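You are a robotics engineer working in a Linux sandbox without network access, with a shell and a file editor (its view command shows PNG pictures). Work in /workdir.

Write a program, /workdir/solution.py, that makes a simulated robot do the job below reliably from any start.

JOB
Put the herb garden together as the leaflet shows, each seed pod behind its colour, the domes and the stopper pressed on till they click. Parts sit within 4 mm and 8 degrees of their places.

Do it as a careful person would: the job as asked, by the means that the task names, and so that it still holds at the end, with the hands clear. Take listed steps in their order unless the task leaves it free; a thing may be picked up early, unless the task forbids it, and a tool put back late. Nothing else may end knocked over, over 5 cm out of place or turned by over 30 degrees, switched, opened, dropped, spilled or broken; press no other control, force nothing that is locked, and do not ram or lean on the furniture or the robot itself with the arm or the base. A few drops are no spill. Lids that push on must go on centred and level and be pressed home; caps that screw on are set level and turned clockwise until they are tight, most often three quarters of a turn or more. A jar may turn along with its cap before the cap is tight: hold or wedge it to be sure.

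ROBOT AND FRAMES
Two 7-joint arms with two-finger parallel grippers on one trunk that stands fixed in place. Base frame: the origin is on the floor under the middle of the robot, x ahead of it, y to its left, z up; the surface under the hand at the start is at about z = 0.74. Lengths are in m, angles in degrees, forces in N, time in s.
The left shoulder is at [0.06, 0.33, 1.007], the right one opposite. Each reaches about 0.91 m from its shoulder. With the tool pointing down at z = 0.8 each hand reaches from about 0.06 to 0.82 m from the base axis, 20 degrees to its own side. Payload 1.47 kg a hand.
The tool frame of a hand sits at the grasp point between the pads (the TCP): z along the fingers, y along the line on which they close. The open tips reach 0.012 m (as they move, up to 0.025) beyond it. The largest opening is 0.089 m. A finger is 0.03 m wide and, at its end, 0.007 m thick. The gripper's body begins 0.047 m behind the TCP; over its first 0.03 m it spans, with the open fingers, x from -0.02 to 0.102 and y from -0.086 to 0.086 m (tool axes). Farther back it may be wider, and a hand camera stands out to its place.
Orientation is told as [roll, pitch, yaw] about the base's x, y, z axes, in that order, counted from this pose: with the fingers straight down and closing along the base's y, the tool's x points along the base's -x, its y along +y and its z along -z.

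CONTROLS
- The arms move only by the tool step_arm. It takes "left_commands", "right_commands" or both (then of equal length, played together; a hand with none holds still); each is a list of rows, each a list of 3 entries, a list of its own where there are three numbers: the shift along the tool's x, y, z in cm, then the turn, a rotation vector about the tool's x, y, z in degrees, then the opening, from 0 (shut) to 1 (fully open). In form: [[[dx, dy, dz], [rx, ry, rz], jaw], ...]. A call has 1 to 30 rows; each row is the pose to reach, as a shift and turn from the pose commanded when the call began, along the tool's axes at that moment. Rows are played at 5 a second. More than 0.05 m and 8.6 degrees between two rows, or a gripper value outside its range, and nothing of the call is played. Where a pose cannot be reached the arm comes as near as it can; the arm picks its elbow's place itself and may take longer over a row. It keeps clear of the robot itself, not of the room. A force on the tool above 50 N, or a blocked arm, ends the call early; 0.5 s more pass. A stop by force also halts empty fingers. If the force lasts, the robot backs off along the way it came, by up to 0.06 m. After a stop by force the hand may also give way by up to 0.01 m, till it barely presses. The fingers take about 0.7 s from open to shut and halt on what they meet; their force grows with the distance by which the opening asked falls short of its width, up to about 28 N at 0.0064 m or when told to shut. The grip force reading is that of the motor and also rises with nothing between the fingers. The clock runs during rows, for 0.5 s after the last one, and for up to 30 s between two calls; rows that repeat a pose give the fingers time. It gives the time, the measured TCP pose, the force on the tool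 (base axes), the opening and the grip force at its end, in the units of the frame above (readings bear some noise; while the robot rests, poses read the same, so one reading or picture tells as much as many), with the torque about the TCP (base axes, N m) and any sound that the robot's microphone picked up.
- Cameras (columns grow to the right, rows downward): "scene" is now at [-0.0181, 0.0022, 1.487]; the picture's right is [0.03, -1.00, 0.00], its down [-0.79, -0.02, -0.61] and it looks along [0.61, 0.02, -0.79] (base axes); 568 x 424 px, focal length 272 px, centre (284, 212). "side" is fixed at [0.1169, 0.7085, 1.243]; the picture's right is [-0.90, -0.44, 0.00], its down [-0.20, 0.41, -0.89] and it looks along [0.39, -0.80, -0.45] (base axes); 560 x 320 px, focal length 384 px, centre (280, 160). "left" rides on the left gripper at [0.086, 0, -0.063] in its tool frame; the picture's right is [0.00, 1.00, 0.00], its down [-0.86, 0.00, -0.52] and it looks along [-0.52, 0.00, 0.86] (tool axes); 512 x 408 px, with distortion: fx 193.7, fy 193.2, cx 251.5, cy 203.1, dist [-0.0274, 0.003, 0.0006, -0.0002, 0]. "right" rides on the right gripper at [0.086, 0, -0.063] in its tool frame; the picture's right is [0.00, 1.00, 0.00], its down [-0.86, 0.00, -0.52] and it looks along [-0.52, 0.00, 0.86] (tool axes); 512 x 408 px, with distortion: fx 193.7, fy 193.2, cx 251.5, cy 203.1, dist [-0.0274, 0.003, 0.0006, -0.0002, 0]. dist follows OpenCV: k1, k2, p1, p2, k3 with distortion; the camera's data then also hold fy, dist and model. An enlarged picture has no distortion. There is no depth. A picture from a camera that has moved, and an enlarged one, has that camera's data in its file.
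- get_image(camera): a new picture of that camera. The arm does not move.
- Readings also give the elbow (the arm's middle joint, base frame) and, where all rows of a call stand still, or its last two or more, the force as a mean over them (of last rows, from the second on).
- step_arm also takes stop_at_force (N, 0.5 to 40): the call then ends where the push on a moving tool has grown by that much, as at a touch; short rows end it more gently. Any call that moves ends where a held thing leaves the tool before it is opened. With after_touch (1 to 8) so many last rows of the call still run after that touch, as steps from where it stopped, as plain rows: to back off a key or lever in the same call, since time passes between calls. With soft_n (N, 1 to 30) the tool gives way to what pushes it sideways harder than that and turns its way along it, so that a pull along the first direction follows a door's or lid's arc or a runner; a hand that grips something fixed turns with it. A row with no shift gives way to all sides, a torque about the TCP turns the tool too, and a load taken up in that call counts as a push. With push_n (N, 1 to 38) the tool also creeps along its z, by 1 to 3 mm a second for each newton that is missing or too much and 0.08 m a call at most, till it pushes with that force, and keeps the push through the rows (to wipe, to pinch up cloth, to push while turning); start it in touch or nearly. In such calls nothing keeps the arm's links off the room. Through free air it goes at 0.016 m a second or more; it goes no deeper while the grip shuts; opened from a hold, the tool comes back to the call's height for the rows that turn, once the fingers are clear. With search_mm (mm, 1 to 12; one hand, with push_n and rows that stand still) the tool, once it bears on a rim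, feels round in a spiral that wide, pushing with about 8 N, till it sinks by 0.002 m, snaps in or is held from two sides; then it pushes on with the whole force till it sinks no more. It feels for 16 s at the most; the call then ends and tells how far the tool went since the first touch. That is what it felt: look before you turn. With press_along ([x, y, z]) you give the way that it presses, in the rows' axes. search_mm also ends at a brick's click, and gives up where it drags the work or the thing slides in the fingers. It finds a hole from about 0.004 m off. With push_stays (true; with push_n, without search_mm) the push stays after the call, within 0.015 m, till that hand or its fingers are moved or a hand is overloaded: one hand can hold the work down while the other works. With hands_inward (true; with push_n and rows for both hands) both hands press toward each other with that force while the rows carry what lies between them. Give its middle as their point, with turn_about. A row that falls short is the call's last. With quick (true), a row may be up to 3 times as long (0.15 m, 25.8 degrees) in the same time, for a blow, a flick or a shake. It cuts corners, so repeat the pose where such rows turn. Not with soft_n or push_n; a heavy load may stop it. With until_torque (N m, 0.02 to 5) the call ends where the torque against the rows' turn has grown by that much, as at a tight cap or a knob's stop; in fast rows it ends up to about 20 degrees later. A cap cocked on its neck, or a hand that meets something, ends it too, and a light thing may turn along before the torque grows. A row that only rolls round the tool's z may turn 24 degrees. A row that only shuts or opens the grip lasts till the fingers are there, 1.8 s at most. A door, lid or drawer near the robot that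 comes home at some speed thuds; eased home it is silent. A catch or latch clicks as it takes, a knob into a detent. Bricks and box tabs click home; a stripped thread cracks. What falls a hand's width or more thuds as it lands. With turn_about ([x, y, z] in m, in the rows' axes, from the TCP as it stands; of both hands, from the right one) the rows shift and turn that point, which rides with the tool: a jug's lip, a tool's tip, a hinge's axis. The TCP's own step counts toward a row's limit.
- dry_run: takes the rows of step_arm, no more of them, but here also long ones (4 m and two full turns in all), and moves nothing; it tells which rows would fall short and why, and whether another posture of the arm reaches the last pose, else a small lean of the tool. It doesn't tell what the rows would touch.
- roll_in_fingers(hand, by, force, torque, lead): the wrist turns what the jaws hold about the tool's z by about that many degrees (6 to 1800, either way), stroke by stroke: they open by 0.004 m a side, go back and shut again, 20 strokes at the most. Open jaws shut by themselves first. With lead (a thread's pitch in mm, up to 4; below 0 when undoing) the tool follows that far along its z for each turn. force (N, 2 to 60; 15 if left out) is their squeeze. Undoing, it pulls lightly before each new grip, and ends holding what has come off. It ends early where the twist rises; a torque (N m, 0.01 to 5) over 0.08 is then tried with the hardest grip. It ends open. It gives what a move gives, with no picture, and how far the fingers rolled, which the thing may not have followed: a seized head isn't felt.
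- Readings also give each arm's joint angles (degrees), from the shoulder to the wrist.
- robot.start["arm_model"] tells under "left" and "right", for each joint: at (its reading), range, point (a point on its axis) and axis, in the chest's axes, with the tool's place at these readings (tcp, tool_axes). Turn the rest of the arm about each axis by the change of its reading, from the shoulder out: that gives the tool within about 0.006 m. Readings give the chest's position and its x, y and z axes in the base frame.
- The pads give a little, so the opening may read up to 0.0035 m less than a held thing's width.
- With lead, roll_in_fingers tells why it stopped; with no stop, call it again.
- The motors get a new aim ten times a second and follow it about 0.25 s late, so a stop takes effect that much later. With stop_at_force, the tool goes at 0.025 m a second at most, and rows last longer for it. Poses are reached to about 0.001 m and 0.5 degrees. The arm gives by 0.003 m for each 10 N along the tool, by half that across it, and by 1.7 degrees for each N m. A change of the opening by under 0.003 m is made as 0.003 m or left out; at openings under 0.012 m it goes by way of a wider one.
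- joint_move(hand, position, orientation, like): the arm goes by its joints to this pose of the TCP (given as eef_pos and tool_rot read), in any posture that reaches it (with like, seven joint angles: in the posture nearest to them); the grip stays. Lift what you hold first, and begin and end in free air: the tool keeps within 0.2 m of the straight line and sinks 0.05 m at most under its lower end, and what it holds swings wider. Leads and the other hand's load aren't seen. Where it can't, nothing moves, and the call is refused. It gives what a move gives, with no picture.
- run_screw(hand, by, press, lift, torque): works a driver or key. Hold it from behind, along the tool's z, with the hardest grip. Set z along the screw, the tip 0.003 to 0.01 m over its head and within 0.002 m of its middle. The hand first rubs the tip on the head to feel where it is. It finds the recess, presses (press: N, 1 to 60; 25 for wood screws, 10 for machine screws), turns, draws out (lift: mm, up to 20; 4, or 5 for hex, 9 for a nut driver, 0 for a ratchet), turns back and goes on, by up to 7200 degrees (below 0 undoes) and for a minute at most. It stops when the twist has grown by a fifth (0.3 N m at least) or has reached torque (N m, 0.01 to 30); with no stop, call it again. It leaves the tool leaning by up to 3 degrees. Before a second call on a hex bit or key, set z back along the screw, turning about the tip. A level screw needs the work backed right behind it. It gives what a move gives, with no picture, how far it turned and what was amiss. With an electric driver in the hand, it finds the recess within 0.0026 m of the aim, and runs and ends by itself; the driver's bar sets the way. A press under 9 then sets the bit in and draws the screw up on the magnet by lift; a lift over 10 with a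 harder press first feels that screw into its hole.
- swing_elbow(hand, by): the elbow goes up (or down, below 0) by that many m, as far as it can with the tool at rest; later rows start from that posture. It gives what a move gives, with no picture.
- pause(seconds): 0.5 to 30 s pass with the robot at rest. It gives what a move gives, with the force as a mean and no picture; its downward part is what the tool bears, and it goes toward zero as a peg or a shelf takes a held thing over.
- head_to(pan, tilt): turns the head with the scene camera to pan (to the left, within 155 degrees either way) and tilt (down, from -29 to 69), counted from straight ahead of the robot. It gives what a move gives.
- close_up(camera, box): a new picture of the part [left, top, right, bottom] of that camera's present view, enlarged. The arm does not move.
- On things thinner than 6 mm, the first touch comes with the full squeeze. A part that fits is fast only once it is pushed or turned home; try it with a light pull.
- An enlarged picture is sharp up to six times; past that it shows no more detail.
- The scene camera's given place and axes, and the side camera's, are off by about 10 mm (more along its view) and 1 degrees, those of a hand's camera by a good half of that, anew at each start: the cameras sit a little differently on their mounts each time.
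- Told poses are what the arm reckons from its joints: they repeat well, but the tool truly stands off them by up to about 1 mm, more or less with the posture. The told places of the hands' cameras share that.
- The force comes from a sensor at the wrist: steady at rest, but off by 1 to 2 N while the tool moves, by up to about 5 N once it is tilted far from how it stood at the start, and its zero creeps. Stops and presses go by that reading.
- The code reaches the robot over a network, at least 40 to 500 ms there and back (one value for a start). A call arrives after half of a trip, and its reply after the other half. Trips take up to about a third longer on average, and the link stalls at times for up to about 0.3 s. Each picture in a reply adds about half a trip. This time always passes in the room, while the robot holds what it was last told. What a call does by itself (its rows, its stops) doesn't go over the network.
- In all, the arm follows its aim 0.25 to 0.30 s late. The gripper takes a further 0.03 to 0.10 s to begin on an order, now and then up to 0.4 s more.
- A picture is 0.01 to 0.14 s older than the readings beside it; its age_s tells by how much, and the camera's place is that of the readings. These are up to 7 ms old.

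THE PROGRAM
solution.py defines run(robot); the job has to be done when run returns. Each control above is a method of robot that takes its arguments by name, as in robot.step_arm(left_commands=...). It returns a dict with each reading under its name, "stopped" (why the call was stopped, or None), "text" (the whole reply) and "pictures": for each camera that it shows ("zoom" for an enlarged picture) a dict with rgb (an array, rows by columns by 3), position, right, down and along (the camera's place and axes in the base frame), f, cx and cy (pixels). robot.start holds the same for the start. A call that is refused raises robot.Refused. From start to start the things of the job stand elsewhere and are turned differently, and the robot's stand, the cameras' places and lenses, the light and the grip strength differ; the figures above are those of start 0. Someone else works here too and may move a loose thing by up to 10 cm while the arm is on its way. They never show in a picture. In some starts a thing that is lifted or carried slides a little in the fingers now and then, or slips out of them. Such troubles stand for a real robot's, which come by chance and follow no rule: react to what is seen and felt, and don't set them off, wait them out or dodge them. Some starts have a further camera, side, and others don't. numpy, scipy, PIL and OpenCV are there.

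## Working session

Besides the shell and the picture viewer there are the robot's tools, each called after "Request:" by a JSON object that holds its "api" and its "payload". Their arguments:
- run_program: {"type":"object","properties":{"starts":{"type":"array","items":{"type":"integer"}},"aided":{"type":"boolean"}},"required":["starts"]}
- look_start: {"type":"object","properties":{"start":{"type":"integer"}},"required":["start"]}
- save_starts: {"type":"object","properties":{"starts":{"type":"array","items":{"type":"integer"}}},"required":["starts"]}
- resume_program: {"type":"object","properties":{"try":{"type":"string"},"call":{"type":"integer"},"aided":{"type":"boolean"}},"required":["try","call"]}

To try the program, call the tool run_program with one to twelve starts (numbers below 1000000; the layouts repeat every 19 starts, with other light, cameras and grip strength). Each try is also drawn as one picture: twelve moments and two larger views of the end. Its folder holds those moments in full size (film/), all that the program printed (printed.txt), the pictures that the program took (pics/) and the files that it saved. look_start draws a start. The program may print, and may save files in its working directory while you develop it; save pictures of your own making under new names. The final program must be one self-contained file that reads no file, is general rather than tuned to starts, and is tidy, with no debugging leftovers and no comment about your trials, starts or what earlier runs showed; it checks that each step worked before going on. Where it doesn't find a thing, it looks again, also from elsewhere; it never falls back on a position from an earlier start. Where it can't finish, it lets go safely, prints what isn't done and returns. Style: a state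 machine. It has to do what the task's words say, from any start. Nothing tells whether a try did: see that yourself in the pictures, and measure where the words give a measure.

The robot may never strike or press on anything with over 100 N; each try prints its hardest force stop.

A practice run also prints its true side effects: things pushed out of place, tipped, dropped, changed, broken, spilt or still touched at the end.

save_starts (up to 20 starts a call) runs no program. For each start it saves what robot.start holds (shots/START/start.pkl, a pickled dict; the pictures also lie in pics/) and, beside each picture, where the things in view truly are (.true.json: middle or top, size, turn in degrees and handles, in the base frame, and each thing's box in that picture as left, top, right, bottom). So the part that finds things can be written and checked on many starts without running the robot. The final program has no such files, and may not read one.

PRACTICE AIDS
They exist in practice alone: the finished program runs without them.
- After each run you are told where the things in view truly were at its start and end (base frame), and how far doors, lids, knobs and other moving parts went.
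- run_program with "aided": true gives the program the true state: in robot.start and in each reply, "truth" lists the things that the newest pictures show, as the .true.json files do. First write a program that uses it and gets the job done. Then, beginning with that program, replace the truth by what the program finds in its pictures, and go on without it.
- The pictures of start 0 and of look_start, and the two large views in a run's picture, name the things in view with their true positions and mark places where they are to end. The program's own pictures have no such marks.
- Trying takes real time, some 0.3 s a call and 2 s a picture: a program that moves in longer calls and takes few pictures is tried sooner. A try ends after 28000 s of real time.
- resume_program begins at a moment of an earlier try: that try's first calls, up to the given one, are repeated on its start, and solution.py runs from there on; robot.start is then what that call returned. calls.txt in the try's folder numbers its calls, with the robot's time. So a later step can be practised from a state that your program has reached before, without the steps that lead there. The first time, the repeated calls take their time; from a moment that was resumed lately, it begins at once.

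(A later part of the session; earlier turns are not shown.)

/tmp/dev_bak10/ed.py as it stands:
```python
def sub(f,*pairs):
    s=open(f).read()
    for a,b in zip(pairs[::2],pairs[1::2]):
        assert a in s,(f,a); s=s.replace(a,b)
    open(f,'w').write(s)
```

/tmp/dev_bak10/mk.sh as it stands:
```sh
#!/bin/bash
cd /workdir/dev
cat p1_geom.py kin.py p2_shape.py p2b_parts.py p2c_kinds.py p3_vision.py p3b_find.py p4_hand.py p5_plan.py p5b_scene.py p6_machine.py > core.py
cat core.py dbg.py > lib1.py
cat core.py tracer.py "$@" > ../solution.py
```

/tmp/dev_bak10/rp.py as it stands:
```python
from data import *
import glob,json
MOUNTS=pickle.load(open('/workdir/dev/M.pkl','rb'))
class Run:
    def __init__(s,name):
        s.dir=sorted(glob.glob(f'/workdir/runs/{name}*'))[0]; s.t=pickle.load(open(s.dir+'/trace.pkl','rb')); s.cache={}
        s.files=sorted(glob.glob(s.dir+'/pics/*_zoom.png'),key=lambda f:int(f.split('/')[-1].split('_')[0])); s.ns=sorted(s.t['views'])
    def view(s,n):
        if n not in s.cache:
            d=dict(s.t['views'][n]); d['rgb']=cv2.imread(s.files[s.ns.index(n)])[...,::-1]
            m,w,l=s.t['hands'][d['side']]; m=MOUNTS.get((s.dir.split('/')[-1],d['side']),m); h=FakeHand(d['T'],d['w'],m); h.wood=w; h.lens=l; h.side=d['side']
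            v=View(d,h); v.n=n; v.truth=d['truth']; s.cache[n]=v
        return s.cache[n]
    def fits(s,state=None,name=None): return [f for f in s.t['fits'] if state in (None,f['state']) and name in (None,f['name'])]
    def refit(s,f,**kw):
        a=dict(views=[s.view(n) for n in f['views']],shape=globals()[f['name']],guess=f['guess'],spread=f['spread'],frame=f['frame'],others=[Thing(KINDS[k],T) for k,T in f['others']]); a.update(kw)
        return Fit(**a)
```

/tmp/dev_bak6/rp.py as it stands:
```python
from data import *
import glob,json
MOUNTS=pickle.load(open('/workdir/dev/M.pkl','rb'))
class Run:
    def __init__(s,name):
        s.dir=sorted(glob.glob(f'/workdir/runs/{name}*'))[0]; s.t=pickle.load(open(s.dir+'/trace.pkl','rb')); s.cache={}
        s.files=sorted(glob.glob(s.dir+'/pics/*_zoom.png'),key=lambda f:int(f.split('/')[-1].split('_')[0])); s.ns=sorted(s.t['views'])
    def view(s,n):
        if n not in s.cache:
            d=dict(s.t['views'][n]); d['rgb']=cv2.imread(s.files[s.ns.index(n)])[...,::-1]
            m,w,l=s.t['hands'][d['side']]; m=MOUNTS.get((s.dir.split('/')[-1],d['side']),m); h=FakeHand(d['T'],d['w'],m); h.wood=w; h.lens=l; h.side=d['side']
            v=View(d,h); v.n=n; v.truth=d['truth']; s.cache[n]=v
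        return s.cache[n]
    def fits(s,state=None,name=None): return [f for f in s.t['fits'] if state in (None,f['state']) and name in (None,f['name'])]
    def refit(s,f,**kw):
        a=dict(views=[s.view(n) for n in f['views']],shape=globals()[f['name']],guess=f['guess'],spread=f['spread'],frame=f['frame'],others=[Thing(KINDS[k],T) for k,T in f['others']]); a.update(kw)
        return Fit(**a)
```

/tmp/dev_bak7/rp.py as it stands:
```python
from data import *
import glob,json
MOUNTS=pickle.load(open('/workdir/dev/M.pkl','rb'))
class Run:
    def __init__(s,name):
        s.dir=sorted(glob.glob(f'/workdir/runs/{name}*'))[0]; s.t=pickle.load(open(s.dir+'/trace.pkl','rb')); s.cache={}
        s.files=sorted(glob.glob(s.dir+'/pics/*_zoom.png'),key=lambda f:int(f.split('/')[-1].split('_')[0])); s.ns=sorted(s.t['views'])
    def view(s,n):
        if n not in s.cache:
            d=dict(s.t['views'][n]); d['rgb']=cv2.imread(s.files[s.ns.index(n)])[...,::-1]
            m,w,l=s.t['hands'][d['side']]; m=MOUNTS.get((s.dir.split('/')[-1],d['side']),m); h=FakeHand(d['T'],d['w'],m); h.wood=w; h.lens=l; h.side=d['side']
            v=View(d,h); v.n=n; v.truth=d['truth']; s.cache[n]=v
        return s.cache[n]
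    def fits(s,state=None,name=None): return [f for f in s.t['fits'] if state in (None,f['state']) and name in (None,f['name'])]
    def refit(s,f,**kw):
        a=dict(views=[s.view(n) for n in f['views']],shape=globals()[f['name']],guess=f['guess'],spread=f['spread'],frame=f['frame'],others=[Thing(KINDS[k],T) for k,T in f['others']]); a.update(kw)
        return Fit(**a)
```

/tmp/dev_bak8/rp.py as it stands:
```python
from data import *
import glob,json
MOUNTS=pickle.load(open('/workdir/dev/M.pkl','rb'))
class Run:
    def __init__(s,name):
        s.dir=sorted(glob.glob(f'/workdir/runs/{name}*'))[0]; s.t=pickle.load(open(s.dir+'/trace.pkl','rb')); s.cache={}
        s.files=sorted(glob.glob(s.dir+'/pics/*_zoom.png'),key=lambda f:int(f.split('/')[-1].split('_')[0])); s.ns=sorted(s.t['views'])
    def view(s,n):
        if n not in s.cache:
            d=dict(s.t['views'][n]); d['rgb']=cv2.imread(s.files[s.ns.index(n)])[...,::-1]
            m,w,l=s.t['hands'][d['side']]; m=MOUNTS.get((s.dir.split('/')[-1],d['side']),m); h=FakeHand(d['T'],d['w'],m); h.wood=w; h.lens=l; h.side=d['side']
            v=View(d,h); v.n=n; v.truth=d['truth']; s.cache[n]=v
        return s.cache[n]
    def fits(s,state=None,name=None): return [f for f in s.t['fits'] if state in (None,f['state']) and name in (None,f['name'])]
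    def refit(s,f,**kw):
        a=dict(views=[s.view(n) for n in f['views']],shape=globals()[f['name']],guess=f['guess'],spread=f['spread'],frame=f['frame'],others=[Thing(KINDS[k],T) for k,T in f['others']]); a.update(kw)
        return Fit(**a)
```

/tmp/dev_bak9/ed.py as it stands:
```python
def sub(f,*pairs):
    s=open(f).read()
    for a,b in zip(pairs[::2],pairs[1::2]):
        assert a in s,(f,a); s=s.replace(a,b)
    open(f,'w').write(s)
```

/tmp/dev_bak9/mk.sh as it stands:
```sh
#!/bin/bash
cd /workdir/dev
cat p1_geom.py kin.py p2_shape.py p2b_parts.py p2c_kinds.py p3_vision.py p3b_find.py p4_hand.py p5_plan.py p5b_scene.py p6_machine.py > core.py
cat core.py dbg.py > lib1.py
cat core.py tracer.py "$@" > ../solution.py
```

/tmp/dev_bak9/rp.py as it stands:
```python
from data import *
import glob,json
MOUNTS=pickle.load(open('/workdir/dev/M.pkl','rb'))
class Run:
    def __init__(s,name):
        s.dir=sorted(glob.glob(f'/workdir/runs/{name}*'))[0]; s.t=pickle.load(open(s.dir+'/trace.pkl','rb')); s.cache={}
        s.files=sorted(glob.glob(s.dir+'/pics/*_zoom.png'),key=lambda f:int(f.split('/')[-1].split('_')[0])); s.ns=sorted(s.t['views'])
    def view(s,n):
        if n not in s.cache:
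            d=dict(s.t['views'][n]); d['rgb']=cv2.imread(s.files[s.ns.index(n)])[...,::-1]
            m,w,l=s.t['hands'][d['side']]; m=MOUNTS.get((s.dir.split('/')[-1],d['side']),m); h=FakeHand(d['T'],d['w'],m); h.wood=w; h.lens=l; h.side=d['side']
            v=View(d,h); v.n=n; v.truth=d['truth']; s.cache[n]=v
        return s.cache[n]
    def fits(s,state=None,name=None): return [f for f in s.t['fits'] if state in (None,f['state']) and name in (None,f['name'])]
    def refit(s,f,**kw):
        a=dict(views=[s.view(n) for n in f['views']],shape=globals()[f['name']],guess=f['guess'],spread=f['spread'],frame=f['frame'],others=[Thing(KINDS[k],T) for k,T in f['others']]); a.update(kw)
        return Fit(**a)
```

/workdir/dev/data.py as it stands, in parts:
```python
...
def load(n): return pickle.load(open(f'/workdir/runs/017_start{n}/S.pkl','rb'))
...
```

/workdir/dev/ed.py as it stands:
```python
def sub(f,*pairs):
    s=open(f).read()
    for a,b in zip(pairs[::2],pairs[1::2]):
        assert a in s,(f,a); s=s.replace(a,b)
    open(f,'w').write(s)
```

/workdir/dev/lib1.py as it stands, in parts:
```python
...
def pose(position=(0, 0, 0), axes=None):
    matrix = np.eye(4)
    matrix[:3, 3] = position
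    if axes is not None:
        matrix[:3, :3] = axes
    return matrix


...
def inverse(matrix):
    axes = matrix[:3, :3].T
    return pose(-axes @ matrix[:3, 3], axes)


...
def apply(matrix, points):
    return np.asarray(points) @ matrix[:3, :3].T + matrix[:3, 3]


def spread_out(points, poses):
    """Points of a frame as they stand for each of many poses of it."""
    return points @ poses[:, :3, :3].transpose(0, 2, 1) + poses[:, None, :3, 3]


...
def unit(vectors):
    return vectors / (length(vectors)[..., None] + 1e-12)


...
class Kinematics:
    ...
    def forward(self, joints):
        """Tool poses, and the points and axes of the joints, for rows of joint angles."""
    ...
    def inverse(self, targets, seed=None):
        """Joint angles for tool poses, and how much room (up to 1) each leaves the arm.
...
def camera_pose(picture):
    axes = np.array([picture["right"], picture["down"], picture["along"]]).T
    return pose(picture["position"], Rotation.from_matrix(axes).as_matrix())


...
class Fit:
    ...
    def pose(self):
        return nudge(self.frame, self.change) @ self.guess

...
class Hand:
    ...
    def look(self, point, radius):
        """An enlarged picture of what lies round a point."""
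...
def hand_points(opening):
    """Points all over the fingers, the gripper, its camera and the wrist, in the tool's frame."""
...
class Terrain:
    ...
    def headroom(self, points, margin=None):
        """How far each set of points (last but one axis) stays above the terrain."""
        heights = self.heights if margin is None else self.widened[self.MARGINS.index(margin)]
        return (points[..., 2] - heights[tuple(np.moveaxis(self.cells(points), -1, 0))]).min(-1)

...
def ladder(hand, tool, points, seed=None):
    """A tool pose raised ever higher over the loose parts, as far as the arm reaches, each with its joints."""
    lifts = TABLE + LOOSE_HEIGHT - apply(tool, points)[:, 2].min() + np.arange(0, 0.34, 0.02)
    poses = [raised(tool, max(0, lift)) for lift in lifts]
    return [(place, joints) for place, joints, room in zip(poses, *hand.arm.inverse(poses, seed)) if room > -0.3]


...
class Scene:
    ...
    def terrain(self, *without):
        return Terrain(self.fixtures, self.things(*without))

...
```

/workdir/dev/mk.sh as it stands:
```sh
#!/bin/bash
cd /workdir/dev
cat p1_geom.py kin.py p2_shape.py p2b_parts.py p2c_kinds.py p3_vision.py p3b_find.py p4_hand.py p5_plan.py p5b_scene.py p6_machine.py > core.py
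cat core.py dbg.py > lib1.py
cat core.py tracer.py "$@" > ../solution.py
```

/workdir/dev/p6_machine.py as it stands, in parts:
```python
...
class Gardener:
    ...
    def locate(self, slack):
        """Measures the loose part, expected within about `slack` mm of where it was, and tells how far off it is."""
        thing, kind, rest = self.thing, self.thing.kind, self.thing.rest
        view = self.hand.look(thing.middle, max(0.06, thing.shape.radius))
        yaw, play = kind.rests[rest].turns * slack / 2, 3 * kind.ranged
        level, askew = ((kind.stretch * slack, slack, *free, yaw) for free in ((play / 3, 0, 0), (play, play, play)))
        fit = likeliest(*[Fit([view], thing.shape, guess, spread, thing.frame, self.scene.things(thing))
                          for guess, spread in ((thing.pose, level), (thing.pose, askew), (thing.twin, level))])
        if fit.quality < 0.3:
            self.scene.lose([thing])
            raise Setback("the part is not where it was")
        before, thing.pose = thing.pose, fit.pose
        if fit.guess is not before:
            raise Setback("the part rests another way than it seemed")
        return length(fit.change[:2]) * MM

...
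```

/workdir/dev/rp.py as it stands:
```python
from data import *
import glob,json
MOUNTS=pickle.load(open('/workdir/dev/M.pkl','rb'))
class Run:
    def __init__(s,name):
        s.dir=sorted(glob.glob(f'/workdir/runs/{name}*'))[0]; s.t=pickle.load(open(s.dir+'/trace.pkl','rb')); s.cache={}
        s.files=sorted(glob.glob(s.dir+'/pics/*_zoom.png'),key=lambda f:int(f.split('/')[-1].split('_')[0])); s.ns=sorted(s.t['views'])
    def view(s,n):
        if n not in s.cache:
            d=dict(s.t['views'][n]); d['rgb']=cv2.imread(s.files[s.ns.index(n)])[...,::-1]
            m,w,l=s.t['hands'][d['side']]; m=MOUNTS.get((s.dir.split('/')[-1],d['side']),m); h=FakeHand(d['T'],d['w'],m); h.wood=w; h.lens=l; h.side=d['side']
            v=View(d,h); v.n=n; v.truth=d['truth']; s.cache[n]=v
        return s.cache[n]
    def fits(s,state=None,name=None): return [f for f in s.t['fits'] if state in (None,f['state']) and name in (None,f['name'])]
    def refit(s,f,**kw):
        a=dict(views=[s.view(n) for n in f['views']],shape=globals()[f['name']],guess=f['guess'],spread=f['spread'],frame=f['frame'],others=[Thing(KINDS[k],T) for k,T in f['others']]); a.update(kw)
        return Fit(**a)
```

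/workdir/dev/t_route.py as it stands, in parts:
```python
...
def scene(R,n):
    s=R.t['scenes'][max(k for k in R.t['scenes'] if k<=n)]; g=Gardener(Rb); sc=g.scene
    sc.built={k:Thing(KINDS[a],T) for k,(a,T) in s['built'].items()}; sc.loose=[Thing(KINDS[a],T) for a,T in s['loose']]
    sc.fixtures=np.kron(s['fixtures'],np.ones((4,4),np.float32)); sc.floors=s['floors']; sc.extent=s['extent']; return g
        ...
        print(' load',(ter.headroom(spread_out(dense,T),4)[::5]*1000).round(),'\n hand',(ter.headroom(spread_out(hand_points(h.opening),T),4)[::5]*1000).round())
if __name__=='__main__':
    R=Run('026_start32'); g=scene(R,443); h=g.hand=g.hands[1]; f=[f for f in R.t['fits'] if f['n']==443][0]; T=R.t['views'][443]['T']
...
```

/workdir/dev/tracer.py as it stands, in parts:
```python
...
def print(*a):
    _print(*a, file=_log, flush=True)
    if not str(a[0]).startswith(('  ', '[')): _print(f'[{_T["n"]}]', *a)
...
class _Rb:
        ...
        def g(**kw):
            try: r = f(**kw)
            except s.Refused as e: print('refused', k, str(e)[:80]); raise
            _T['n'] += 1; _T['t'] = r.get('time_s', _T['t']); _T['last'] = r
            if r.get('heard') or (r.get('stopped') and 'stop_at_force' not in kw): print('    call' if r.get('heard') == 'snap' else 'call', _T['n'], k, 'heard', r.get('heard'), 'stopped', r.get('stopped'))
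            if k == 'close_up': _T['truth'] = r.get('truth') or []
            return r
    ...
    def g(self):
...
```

```bash
cd /workdir/runs; python3 - <<'E'
import cv2,numpy as np
def row(d,ns):
    out=[]
    for n in ns:
        i=cv2.resize(cv2.imread(f'{d}/pics/{n:03d}_zoom.png'),(375,299)); cv2.putText(i,f'{d[-3:]}:{n}',(4,18),0,0.6,(0,255,255),2); out.append(i)
    return np.hstack(out)
cv2.imwrite('/tmp/m.png',np.vstack([row('042_start127',(372,375,396,399)),row('042_start127',(407,413,449,452))]))
E
grep -n close_up 042_start124/calls.txt | sed -n '15,32p' | tr '\n' '|'; echo; awk '$4=="close_up"{printf "%s(%s) ",$1,$2}' 042_start126/calls.txt
```

```text
49:49 78.9 s close_up|52:52 82.6 s close_up|57:57 89.0 s close_up|60:60 92.5 s close_up|63:63 126.7 s close_up|70:70 138.7 s close_up|73:73 142.4 s close_up|78:78 148.9 s close_up|81:81 152.5 s close_up|86:86 167.6 s close_up|89:89 172.8 s close_up|96:96 183.1 s close_up|99:99 185.8 s close_up|106:106 196.6 s close_up|114:114 208.3 s close_up|117:117 212.5 s close_up|120:120 216.9 s close_up|127:127 227.2 s close_up|
5(9.3) 8(12.9) 11(21.3) 14(25.6) 17(28.7) 20(32.5) 23(36.1) 28(47.2) 31(51.0) 35(59.1) 38(63.4) 41(66.5) 44(70.2) 47(73.7) 50(80.6) 53(84.2) 58(90.7) 61(94.4) 64(128.5) 67(133.8) 75(146.7) 78(149.3) 85(160.1) 93(171.5) 96(177.2) 99(181.5) 106(191.8) 109(194.7) 116(205.7) 119(210.1) 122(213.9) 127(220.5) 130(224.1) 135(237.3) 138(242.2) 145(251.2) 148(253.9) 153(260.8) 156(265.3) 159(270.4) 166(281.2) 169(283.9) 174(290.8) 177(295.2) 180(300.1) 187(309.7) 190(312.4) 195(319.3) 198(323.2) 201(328.7) 208(339.0) 211(341.6) 216(349.4) 219(353.6) 222(359.0) 229(369.1) 232(371.7) 237(379.5) 240(383.0) 243(388.4) 250(398.4) 253(401.1) 258(408.9) 263(420.7) 266(425.1) 273(435.1) 276(437.9) 283(449.0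) 291(460.4) 294(464.4) 297(469.1) 304(477.6) 307(480.4) 314(491.4) 322(503.5) 327(510.5) 330(514.3) 335(521.3) 338(525.1) 341(543.3) 344(549.2) 351(558.1) 354(560.7) 361(571.8) 366(580.5) 369(584.4) 376(594.2) 379(597.0) 381(598.8) 383(600.8) 390(611.8) 398(623.8) 401(628.7) 404(632.6) 411(645.7) 416(651.6) 419(654.3) 421(656.2) 426(664.1) 430(670.4) 433(674.7) 440(686.3) 443(689.2) 448(696.7) [ WARN:0@0.007] global loadsave.cpp:275 findDecoder imread_('042_start127/pics/372_zoom.png'): can't open/read file: check file path/integrity
Traceback (most recent call last):
  File "<stdin>", line 7, in <module>
  File "<stdin>", line 5, in row
cv2.error: OpenCV(4.12.0) /io/opencv/modules/imgproc/src/resize.cpp:4208: error: (-215:Assertion failed) !ssize.empty() in function 'resize'
```

View /tmp/m.png

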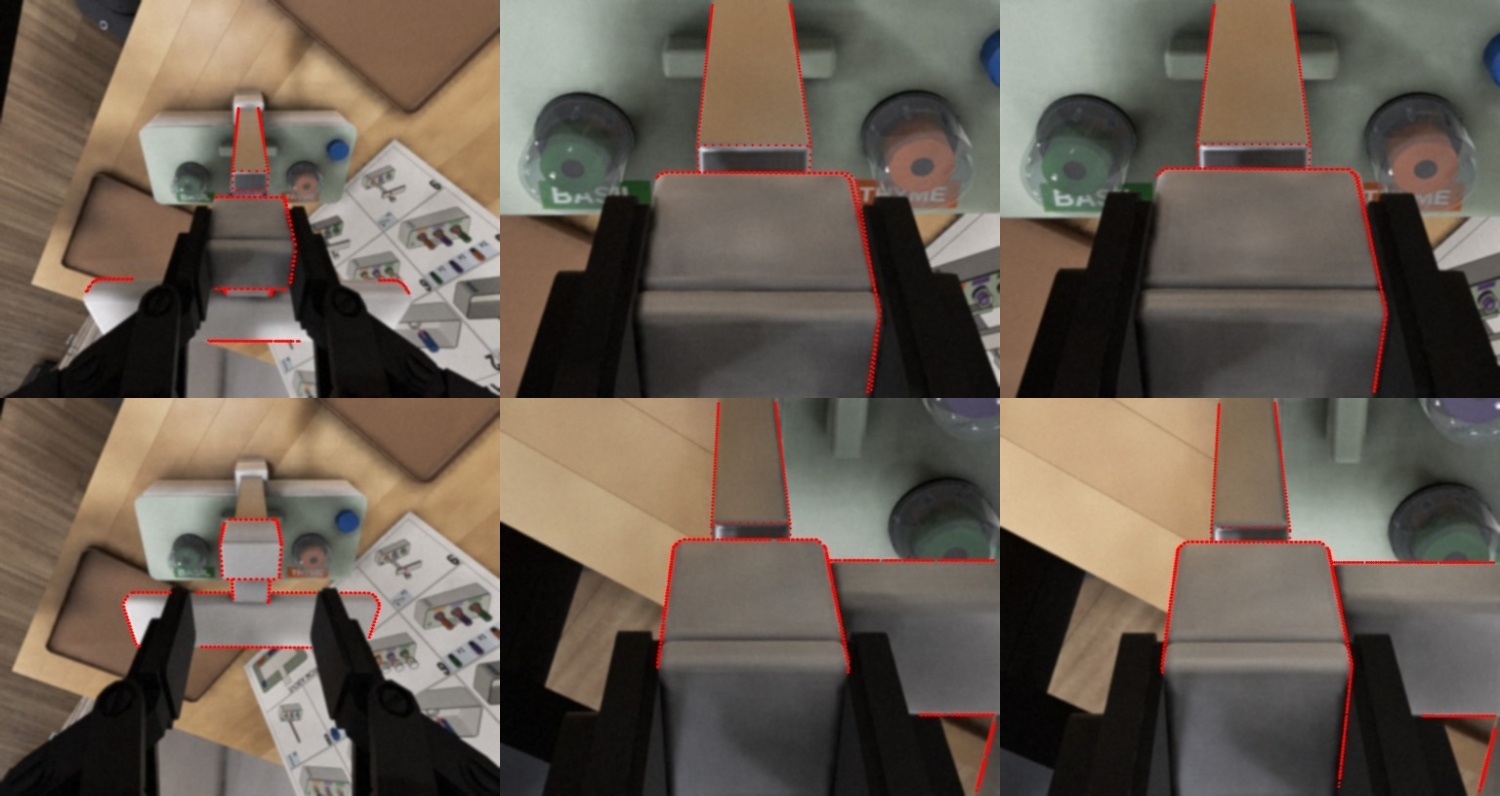

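```bash
cd /workdir/runs; ls 042_start127/pics | grep png | tr '\n' ' ' | sed 's/_zoom.png//g'; echo; ls 042_start124/pics | grep png | head -30| tr '\n' ' ' | sed 's/_zoom.png//g'; echo;  ls 042_start126/pics | grep png | tail -45| tr '\n' ' ' | sed 's/_zoom.png//g'; head -12 042_start127/calls.txt
```

```text
000_left.png 000_right.png 000_scene.png 000_side.png 006 010 014 018 021 025 028 034 038 042 046 049 053 056 060 063 069 073 077 081 089 092 094 097 105 114 117 121 130 133 135 143 146 150 155 158 165 168 176 179 185 188 191 200 203 209 212 215 223 226 231 237 240 248 251 256 259 263 270 273 279 282 285 292 296 301 304 307 315 318 325 329 332 339 342 350 358 362 366 373 376 383 387 390 397 400 408 412 415 420 423 429 432 437 440 445 449 452 455 458 464 467 470 473 478 481 484 488 493 496 505 510 513 518 522 526 533 536 538 548 
000_left.png 000_right.png 000_scene.png 000_side.png 006 010 014 018 021 025 028 034 038 042 046 049 053 056 060 063 069 073 077 085 089 095 098 104 108 116 
276 283 286 292 297 300 308 311 318 327 330 333 340 344 351 359 365 368 373 376 380 383 390 393 401 406 409 416 419 421 423 431 439 442 445 453 458 461 463 468 473 476 483 486 491 1 3.2 s joint_move
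2 4.4 s step_arm
3 7.7 s joint_move
4 8.9 s step_arm
5 8.9 s close_up
6 11.9 s joint_move
7 13.9 s step_arm
8 13.9 s close_up
9 21.3 s joint_move
10 22.5 s step_arm
11 22.5 s close_up
12 25.4 s joint_move
```

```bash
cd /workdir/dev; cat > shots.py <<'E'
"""shots.py RUN:call,call,... (one row each) -> /tmp/m.png, by the calls' numbers in calls.txt"""
import sys,glob,cv2,numpy as np
def files(d):
    calls=[int(l.split()[0]) for l in open(f'/workdir/runs/{d}/calls.txt') if 'close_up' in l]
    fs=sorted(glob.glob(f'/workdir/runs/{d}/pics/*_zoom.png')); assert len(fs)==len(calls),(len(fs),len(calls)); return dict(zip(calls,fs))
if __name__=='__main__':
    rows=[]
    for a in sys.argv[1:]:
        d,ns=a.split(':'); F=files(d); out=[]
        for n in map(int,ns.split(',')):
            i=cv2.resize(cv2.imread(F[n]),(375,299),interpolation=cv2.INTER_AREA); cv2.putText(i,f'{d[-3:]}:{n}',(4,18),0,0.6,(0,255,255),2); out.append(i)
        rows.append(np.hstack(out))
    cv2.imwrite('/tmp/m.png',np.vstack(rows))
E
python3 shots.py 042_start127:372,375,396,399 042_start127:407,413,449,452 042_start124:63,70,86,89 && echo made
```

```text
made
```

View /tmp/m.png

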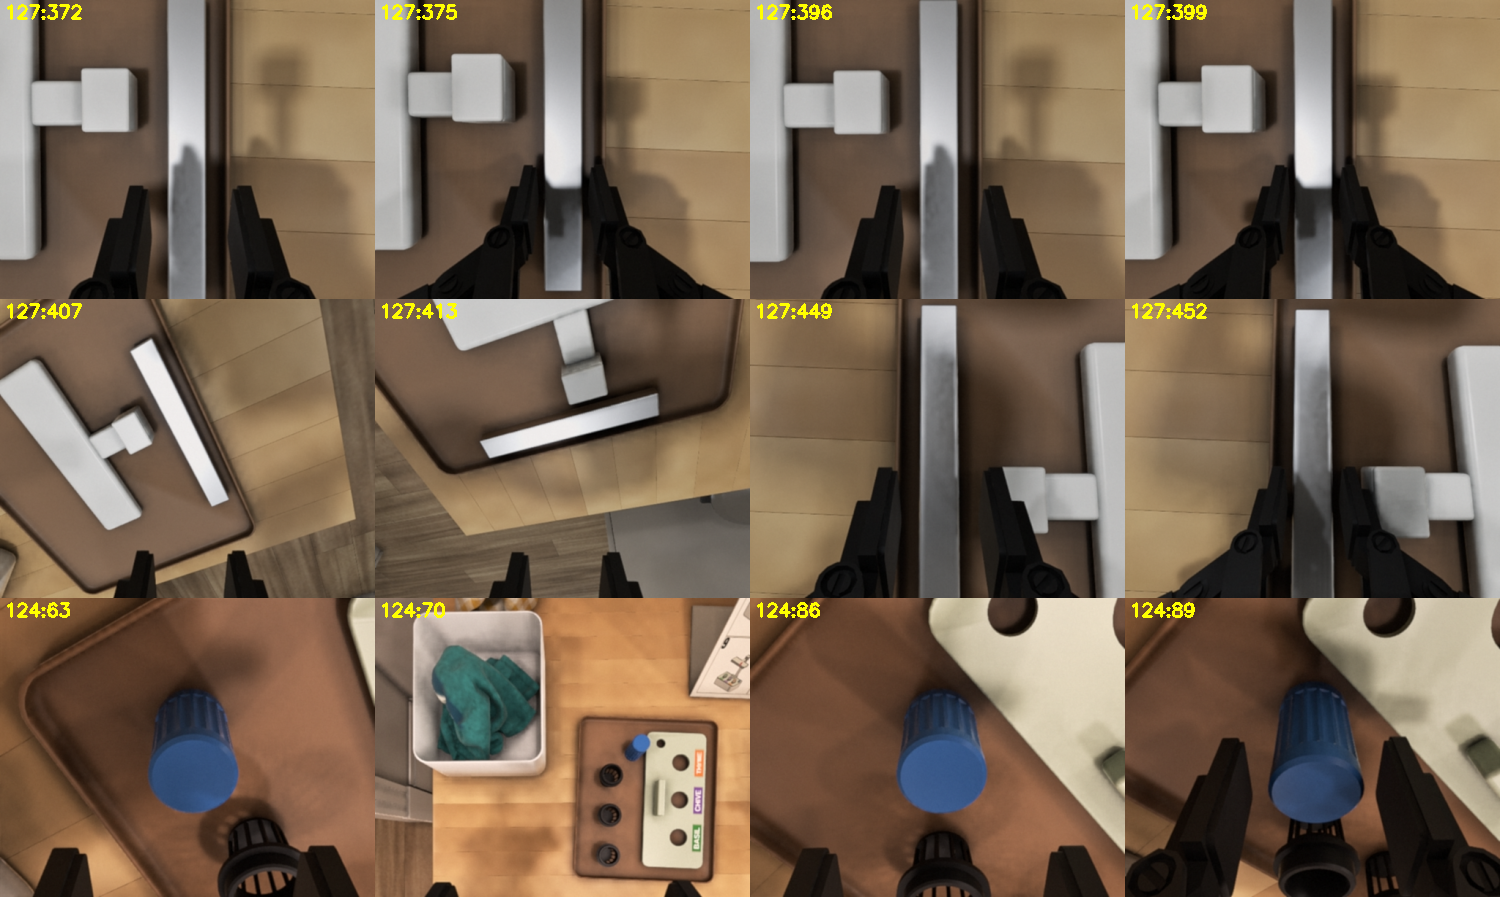

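```bash
cd /workdir/dev; cat > e36.py <<'E'
from rp import *
import glob,os
for d in sorted(glob.glob('/workdir/runs/039_*')+glob.glob('/workdir/runs/04[01]_*')):
    t=pickle.load(open(d+'/trace.pkl','rb')); out=[]; seen=set()
    for f in t['fits']:
        if f['name']=='POST' and f['state'] in('approach','grasp') and f['n'] not in seen:
            seen.add(f['n']); v=t['views'][f['n']]; cam=camera_pose(v)@t['hands'][v['side']][0]
            p=apply(inverse(cam)@f['pose'],[(0,0,0),(0,0,0.19)]); px=v['cy']+v['f']*p[:,1]/p[:,2]
            full=203+193*p[:,1]/p[:,2]
            out.append(f"{f['state'][:2]} f{v['f']:.0f} rows{np.sort(px).round()} full{np.sort(full).round()} d{((f['pose']-f['guess'])[:3,3]@f['guess'][:3,2])*1000:.1f}")
    print(os.path.basename(d)[-3:],*out,sep=' | ')
print(cv2.imread(glob.glob(d+'/pics/*zoom.png')[0]).shape)
E
python3 e36.py
```

```text
100 | ap f419 rows[ 28. 437.] full[155. 343.] d-1.7 | gr f273 rows[ 48. 452.] full[111. 397.] d-0.4
101 | ap f444 rows[ 25. 429.] full[146. 321.] d-0.4 | gr f295 rows[ 37. 436.] full[103. 364.] d-0.1
102 | ap f448 rows[ 20. 424.] full[146. 320.] d-2.0 | gr f301 rows[ 36. 435.] full[107. 362.] d-0.6
103 | ap f382 rows[  4. 404.] full[107. 309.] d0.3 | gr f226 rows[  8. 395.] full[ 48. 378.] d-0.0
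104 | ap f458 rows[ 27. 437.] full[163. 335.] d-1.4 | gr f315 rows[ 44. 448.] full[125. 372.] d-1.0
105 | ap f438 rows[ 15. 416.] full[135. 312.] d-1.2 | gr f288 rows[ 28. 424.] full[ 92. 356.] d0.1
106 | ap f397 rows[ 22. 424.] full[135. 330.] d-1.9 | gr f249 rows[ 41. 438.] full[ 82. 390.] d-0.3
107 | ap f418 rows[  9. 411.] full[129. 314.] d-0.0 | gr f266 rows[ 14. 408.] full[ 81. 368.] d-1.1
108 | ap f413 rows[  2. 402.] full[114. 301.] d-0.0 | gr f262 rows[  4. 396.] full[ 68. 357.] d-0.0
109 | ap f418 rows[ 12. 415.] full[135. 321.] d-2.1 | gr f267 rows[ 24. 421.] full[ 91. 377.] d-0.7
110
111 | ap f408 rows[ 14. 413.] full[123. 312.] d-1.0 | gr f257 rows[ 22. 416.] full[ 74. 370.] d0.2
112 | ap f428 rows[ 23. 425.] full[140. 322.] d-1.3 | gr f282 rows[ 39. 435.] full[ 94. 366.] d-0.4
113 | ap f452 rows[ 20. 425.] full[149. 322.] d-1.2 | gr f303 rows[ 33. 433.] full[110. 364.] d-0.3
114 | ap f433 rows[ 23. 426.] full[148. 328.] d-1.3 | gr f286 rows[ 37. 435.] full[106. 375.] d-0.3
115 | ap f405 rows[ 31. 440.] full[155. 350.] d-1.4 | gr f261 rows[ 52. 458.] full[108. 408.] d-0.0
110 | ap f383 rows[ 26. 427.] full[132. 334.] d-1.9 | gr f235 rows[ 47. 440.] full[ 75. 398.] d-1.1
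116 | ap f414 rows[ 21. 425.] full[142. 330.] d-1.8 | gr f265 rows[ 39. 438.] full[ 97. 387.] d0.1
117 | ap f443 rows[ 18. 421.] full[150. 325.] d-1.9 | gr f295 rows[ 33. 431.] full[110. 371.] d-0.8
118 | ap f435 rows[ 21. 427.] full[150. 330.] d-1.2 | gr f287 rows[ 36. 438.] full[108. 378.] d-0.1
119 | ap f423 rows[ 28. 432.] full[154. 339.] d-1.8 | gr f280 rows[ 49. 450.] full[110. 386.] d-0.2
120 | ap f422 rows[ 21. 424.] full[142. 327.] d-1.8 | gr f274 rows[ 38. 437.] full[ 98. 378.] d-0.6
121 | ap f431 rows[ 22. 426.] full[147. 328.] d-1.8 | gr f284 rows[ 38. 437.] full[104. 374.] d-1.1
122 | ap f416 rows[  2. 402.] full[111. 297.] d-0.0 | gr f263 rows[  4. 397.] full[ 63. 351.] d0.0
(410, 512, 3)
```

```bash
cd /workdir/dev; python3 - <<'E'
from ed import sub
sub('p6_machine.py','view = self.hand.look(thing.middle, max(0.06, thing.shape.radius))','view = self.hand.look(thing.middle, max(0.06, 1.25 * thing.shape.radius))')
E
grep -n "== lamp" -A60 ../runs/040_start109/log.txt | grep -v " LAMP \| POST \|TANK\|DECK" | cut -c1-200; grep -l "no clear way" ../runs/0[34]*/printed.txt
```

```text
386:  == lamp right at [ 643.42 -284.69  761.08] heading -4 lean 20
387-lamp: there is no clear way for the right hand
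388-[405 636s cpu92] recover
389-[405 636s cpu92] choose
390:  == lamp right at [ 643.42 -284.69  761.08] heading -4 lean 20
391-lamp: there is no clear way for the right hand
392-[405 636s cpu92] recover
393-[420 656s cpu115] choose
394:  == lamp right at [ 643.47 -285.02  761.4 ] heading -4 lean 20
398-    425 grasp    lower False -> -0.3 F[-0.5  0.3  0.4]
402-    429 grasp    lift True dF[ 0.  -0.2 -1.3]
403-    call 429 width 26.9
404-    call 432 place heading 18 lean 20 [26. 30.  0. 71. -3. 59.  9.]
417-    440 insert   lower True -> 7.6 F[-0.8 -0.1  0.8]
420-[443 710s cpu118] choose
421-[443 710s cpu118] finish
422-The herb garden is put together.
../runs/036_start52/printed.txt
../runs/040_start109/printed.txt
../runs/042_start128/printed.txt
```

```bash
cd /workdir/dev; ./mk.sh; cat > e37.py <<'E'
from t_route import *
R=Run('040_start109'); g=scene(R,405); h=g.hand=g.hands[1]; T=R.t['views'][405]['T']; h.pose=T; h.joints=h.arm.inverse([T])[0][0]; h.opening=R.t['views'][405]['w']
print(T.round(3),h.joints.round(), h.arm.inverse([T])[1]); ter=g.scene.terrain(); pts=hand_points(round(h.opening,3))
print('now',[ter.headroom(apply(T,pts),m) for m in (2,4,8,16,28)])
first=ladder(h,T,pts,h.joints); print([round(p[2,3],3) for p,_ in first], [round(float(ter.headroom(apply(p,pts),16)),3) for p,_ in first])
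for n in range(406,424):
    if n in R.t['views']: print(n,R.t['views'][n]['T'][:3,3].round(3))
target=R.t['views'][423]['T'] if 423 in R.t['views'] else None
last=ladder(h,target,pts); print([round(p[2,3],3) for p,_ in last])
halfway=(T[:3,3]+target[:3,3])/2; inward=0.12*unit((h.arm.shoulder-halfway)*(1,1,0))
ways = [[first, last]] + [[first, ladder(h, pose(place, target[:3, :3]), pts), last] for place in (T[:3, 3], halfway + inward)]
for w in ways:
    if not all(w): print('empty'); continue
    o=[]
    for level in range(17):
        stops=[r[min(level,len(r)-1)] for r in w]; path=np.concatenate([np.linspace(a[1],b[1],50) for a,b in zip(stops,stops[1:])])
        hr=ter.headroom(spread_out(pts,h.arm.forward(path)[0]),16); o.append((round(hr.min()*1000),int(hr.argmin())))
    print(o)
E
python3 e37.py; sed -n 398,424p ../runs/040_start109/calls.txt | tr '\n' '|'; grep -n "place heading" ../runs/040_start109/log.txt | tail -2
```

```text
[[ 0.2  -0.95 -0.24  0.7 ]
 [-0.61 -0.32  0.73 -0.05]
 [-0.77  0.   -0.64  0.97]
 [ 0.    0.    0.    1.  ]] [ 5. 61.  9. 37. 42. 92. 79.] [-0.12]
now [np.float64(0.1333348474391397), np.float64(-0.00820473035028213), np.float64(-0.01586517478147187), np.float64(-0.01587302790961087), np.float64(-0.01587302790961087)]
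[np.float64(0.971), np.float64(0.971), np.float64(0.971), np.float64(0.971), np.float64(0.971), np.float64(0.971), np.float64(0.983)] [-0.016, -0.016, -0.016, -0.016, -0.016, -0.016, -0.004]
411 [ 0.64 -0.33  0.98]
414 [ 0.64 -0.28  0.99]
417 [ 0.56 -0.33  0.96]
420 [ 0.64 -0.24  0.98]
423 [ 0.64 -0.33  0.86]
[np.float64(0.859), np.float64(0.864), np.float64(0.884), np.float64(0.904), np.float64(0.924), np.float64(0.944), np.float64(0.964), np.float64(0.984), np.float64(1.004), np.float64(1.024), np.float64(1.044), np.float64(1.064), np.float64(1.084), np.float64(1.104), np.float64(1.124), np.float64(1.144), np.float64(1.164)]
[(-25, 3), (-24, 3), (-22, 3), (-20, 3), (-19, 1), (-19, 1), (-7, 1), (-6, 1), (-5, 1), (-5, 1), (-5, 1), (-4, 0), (-4, 0), (-4, 0), (-4, 0), (-4, 0), (-4, 0)]
[(-54, 19), (-54, 19), (-54, 19), (-54, 19), (-54, 19), (-54, 19), (-47, 19), (-42, 19), (-35, 17), (-28, 16), (-21, 15), (-16, 12), (-11, 10), (-8, 7), (-5, 4), (-5, 4), (-5, 4)]
[(-27, 10), (-27, 10), (-27, 10), (-27, 10), (-25, 12), (-23, 3), (-11, 4), (-9, 4), (-6, 4), (-4, 2), (-4, 0), (-4, 0), (-4, 0), (-4, 0), (-4, 0), (-4, 0), (-4, 0)]
398 626.1 s close_up|399 627.9 s step_arm|400 628.1 s close_up|401 629.7 s step_arm|402 633.1 s step_arm|403 634.3 s step_arm|404 636.0 s step_arm|405 636.1 s close_up|406 639.2 s step_arm|407 640.4 s step_arm|408 641.5 s pause|409 643.9 s joint_move|410 645.2 s step_arm|411 645.3 s close_up|412 647.8 s joint_move|413 649.1 s step_arm|414 649.2 s close_up|415 651.4 s joint_move|416 652.7 s step_arm|417 652.8 s close_up|418 654.9 s joint_move|419 656.1 s step_arm|420 656.2 s close_up|421 681.4 s joint_move|422 682.6 s step_arm|423 682.8 s close_up|424 684.0 s step_arm|365:    call 387 place heading -72 lean -50 [ 4. 61. 11. 35. 40. 92. 81.]
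404:    call 432 place heading 18 lean 20 [26. 30.  0. 71. -3. 59.  9.]
```

```bash
cd /workdir; cp dev/core.py solution.py; md5sum solution.py; diff solution.py runs/042_start127/solution.py
```

```text
80940418cbe1babe8322f6d835ef66ca  solution.py
1411c1411
<         view = self.hand.look(thing.middle, max(0.06, 1.25 * thing.shape.radius))
---
>         view = self.hand.look(thing.middle, max(0.06, thing.shape.radius))
```

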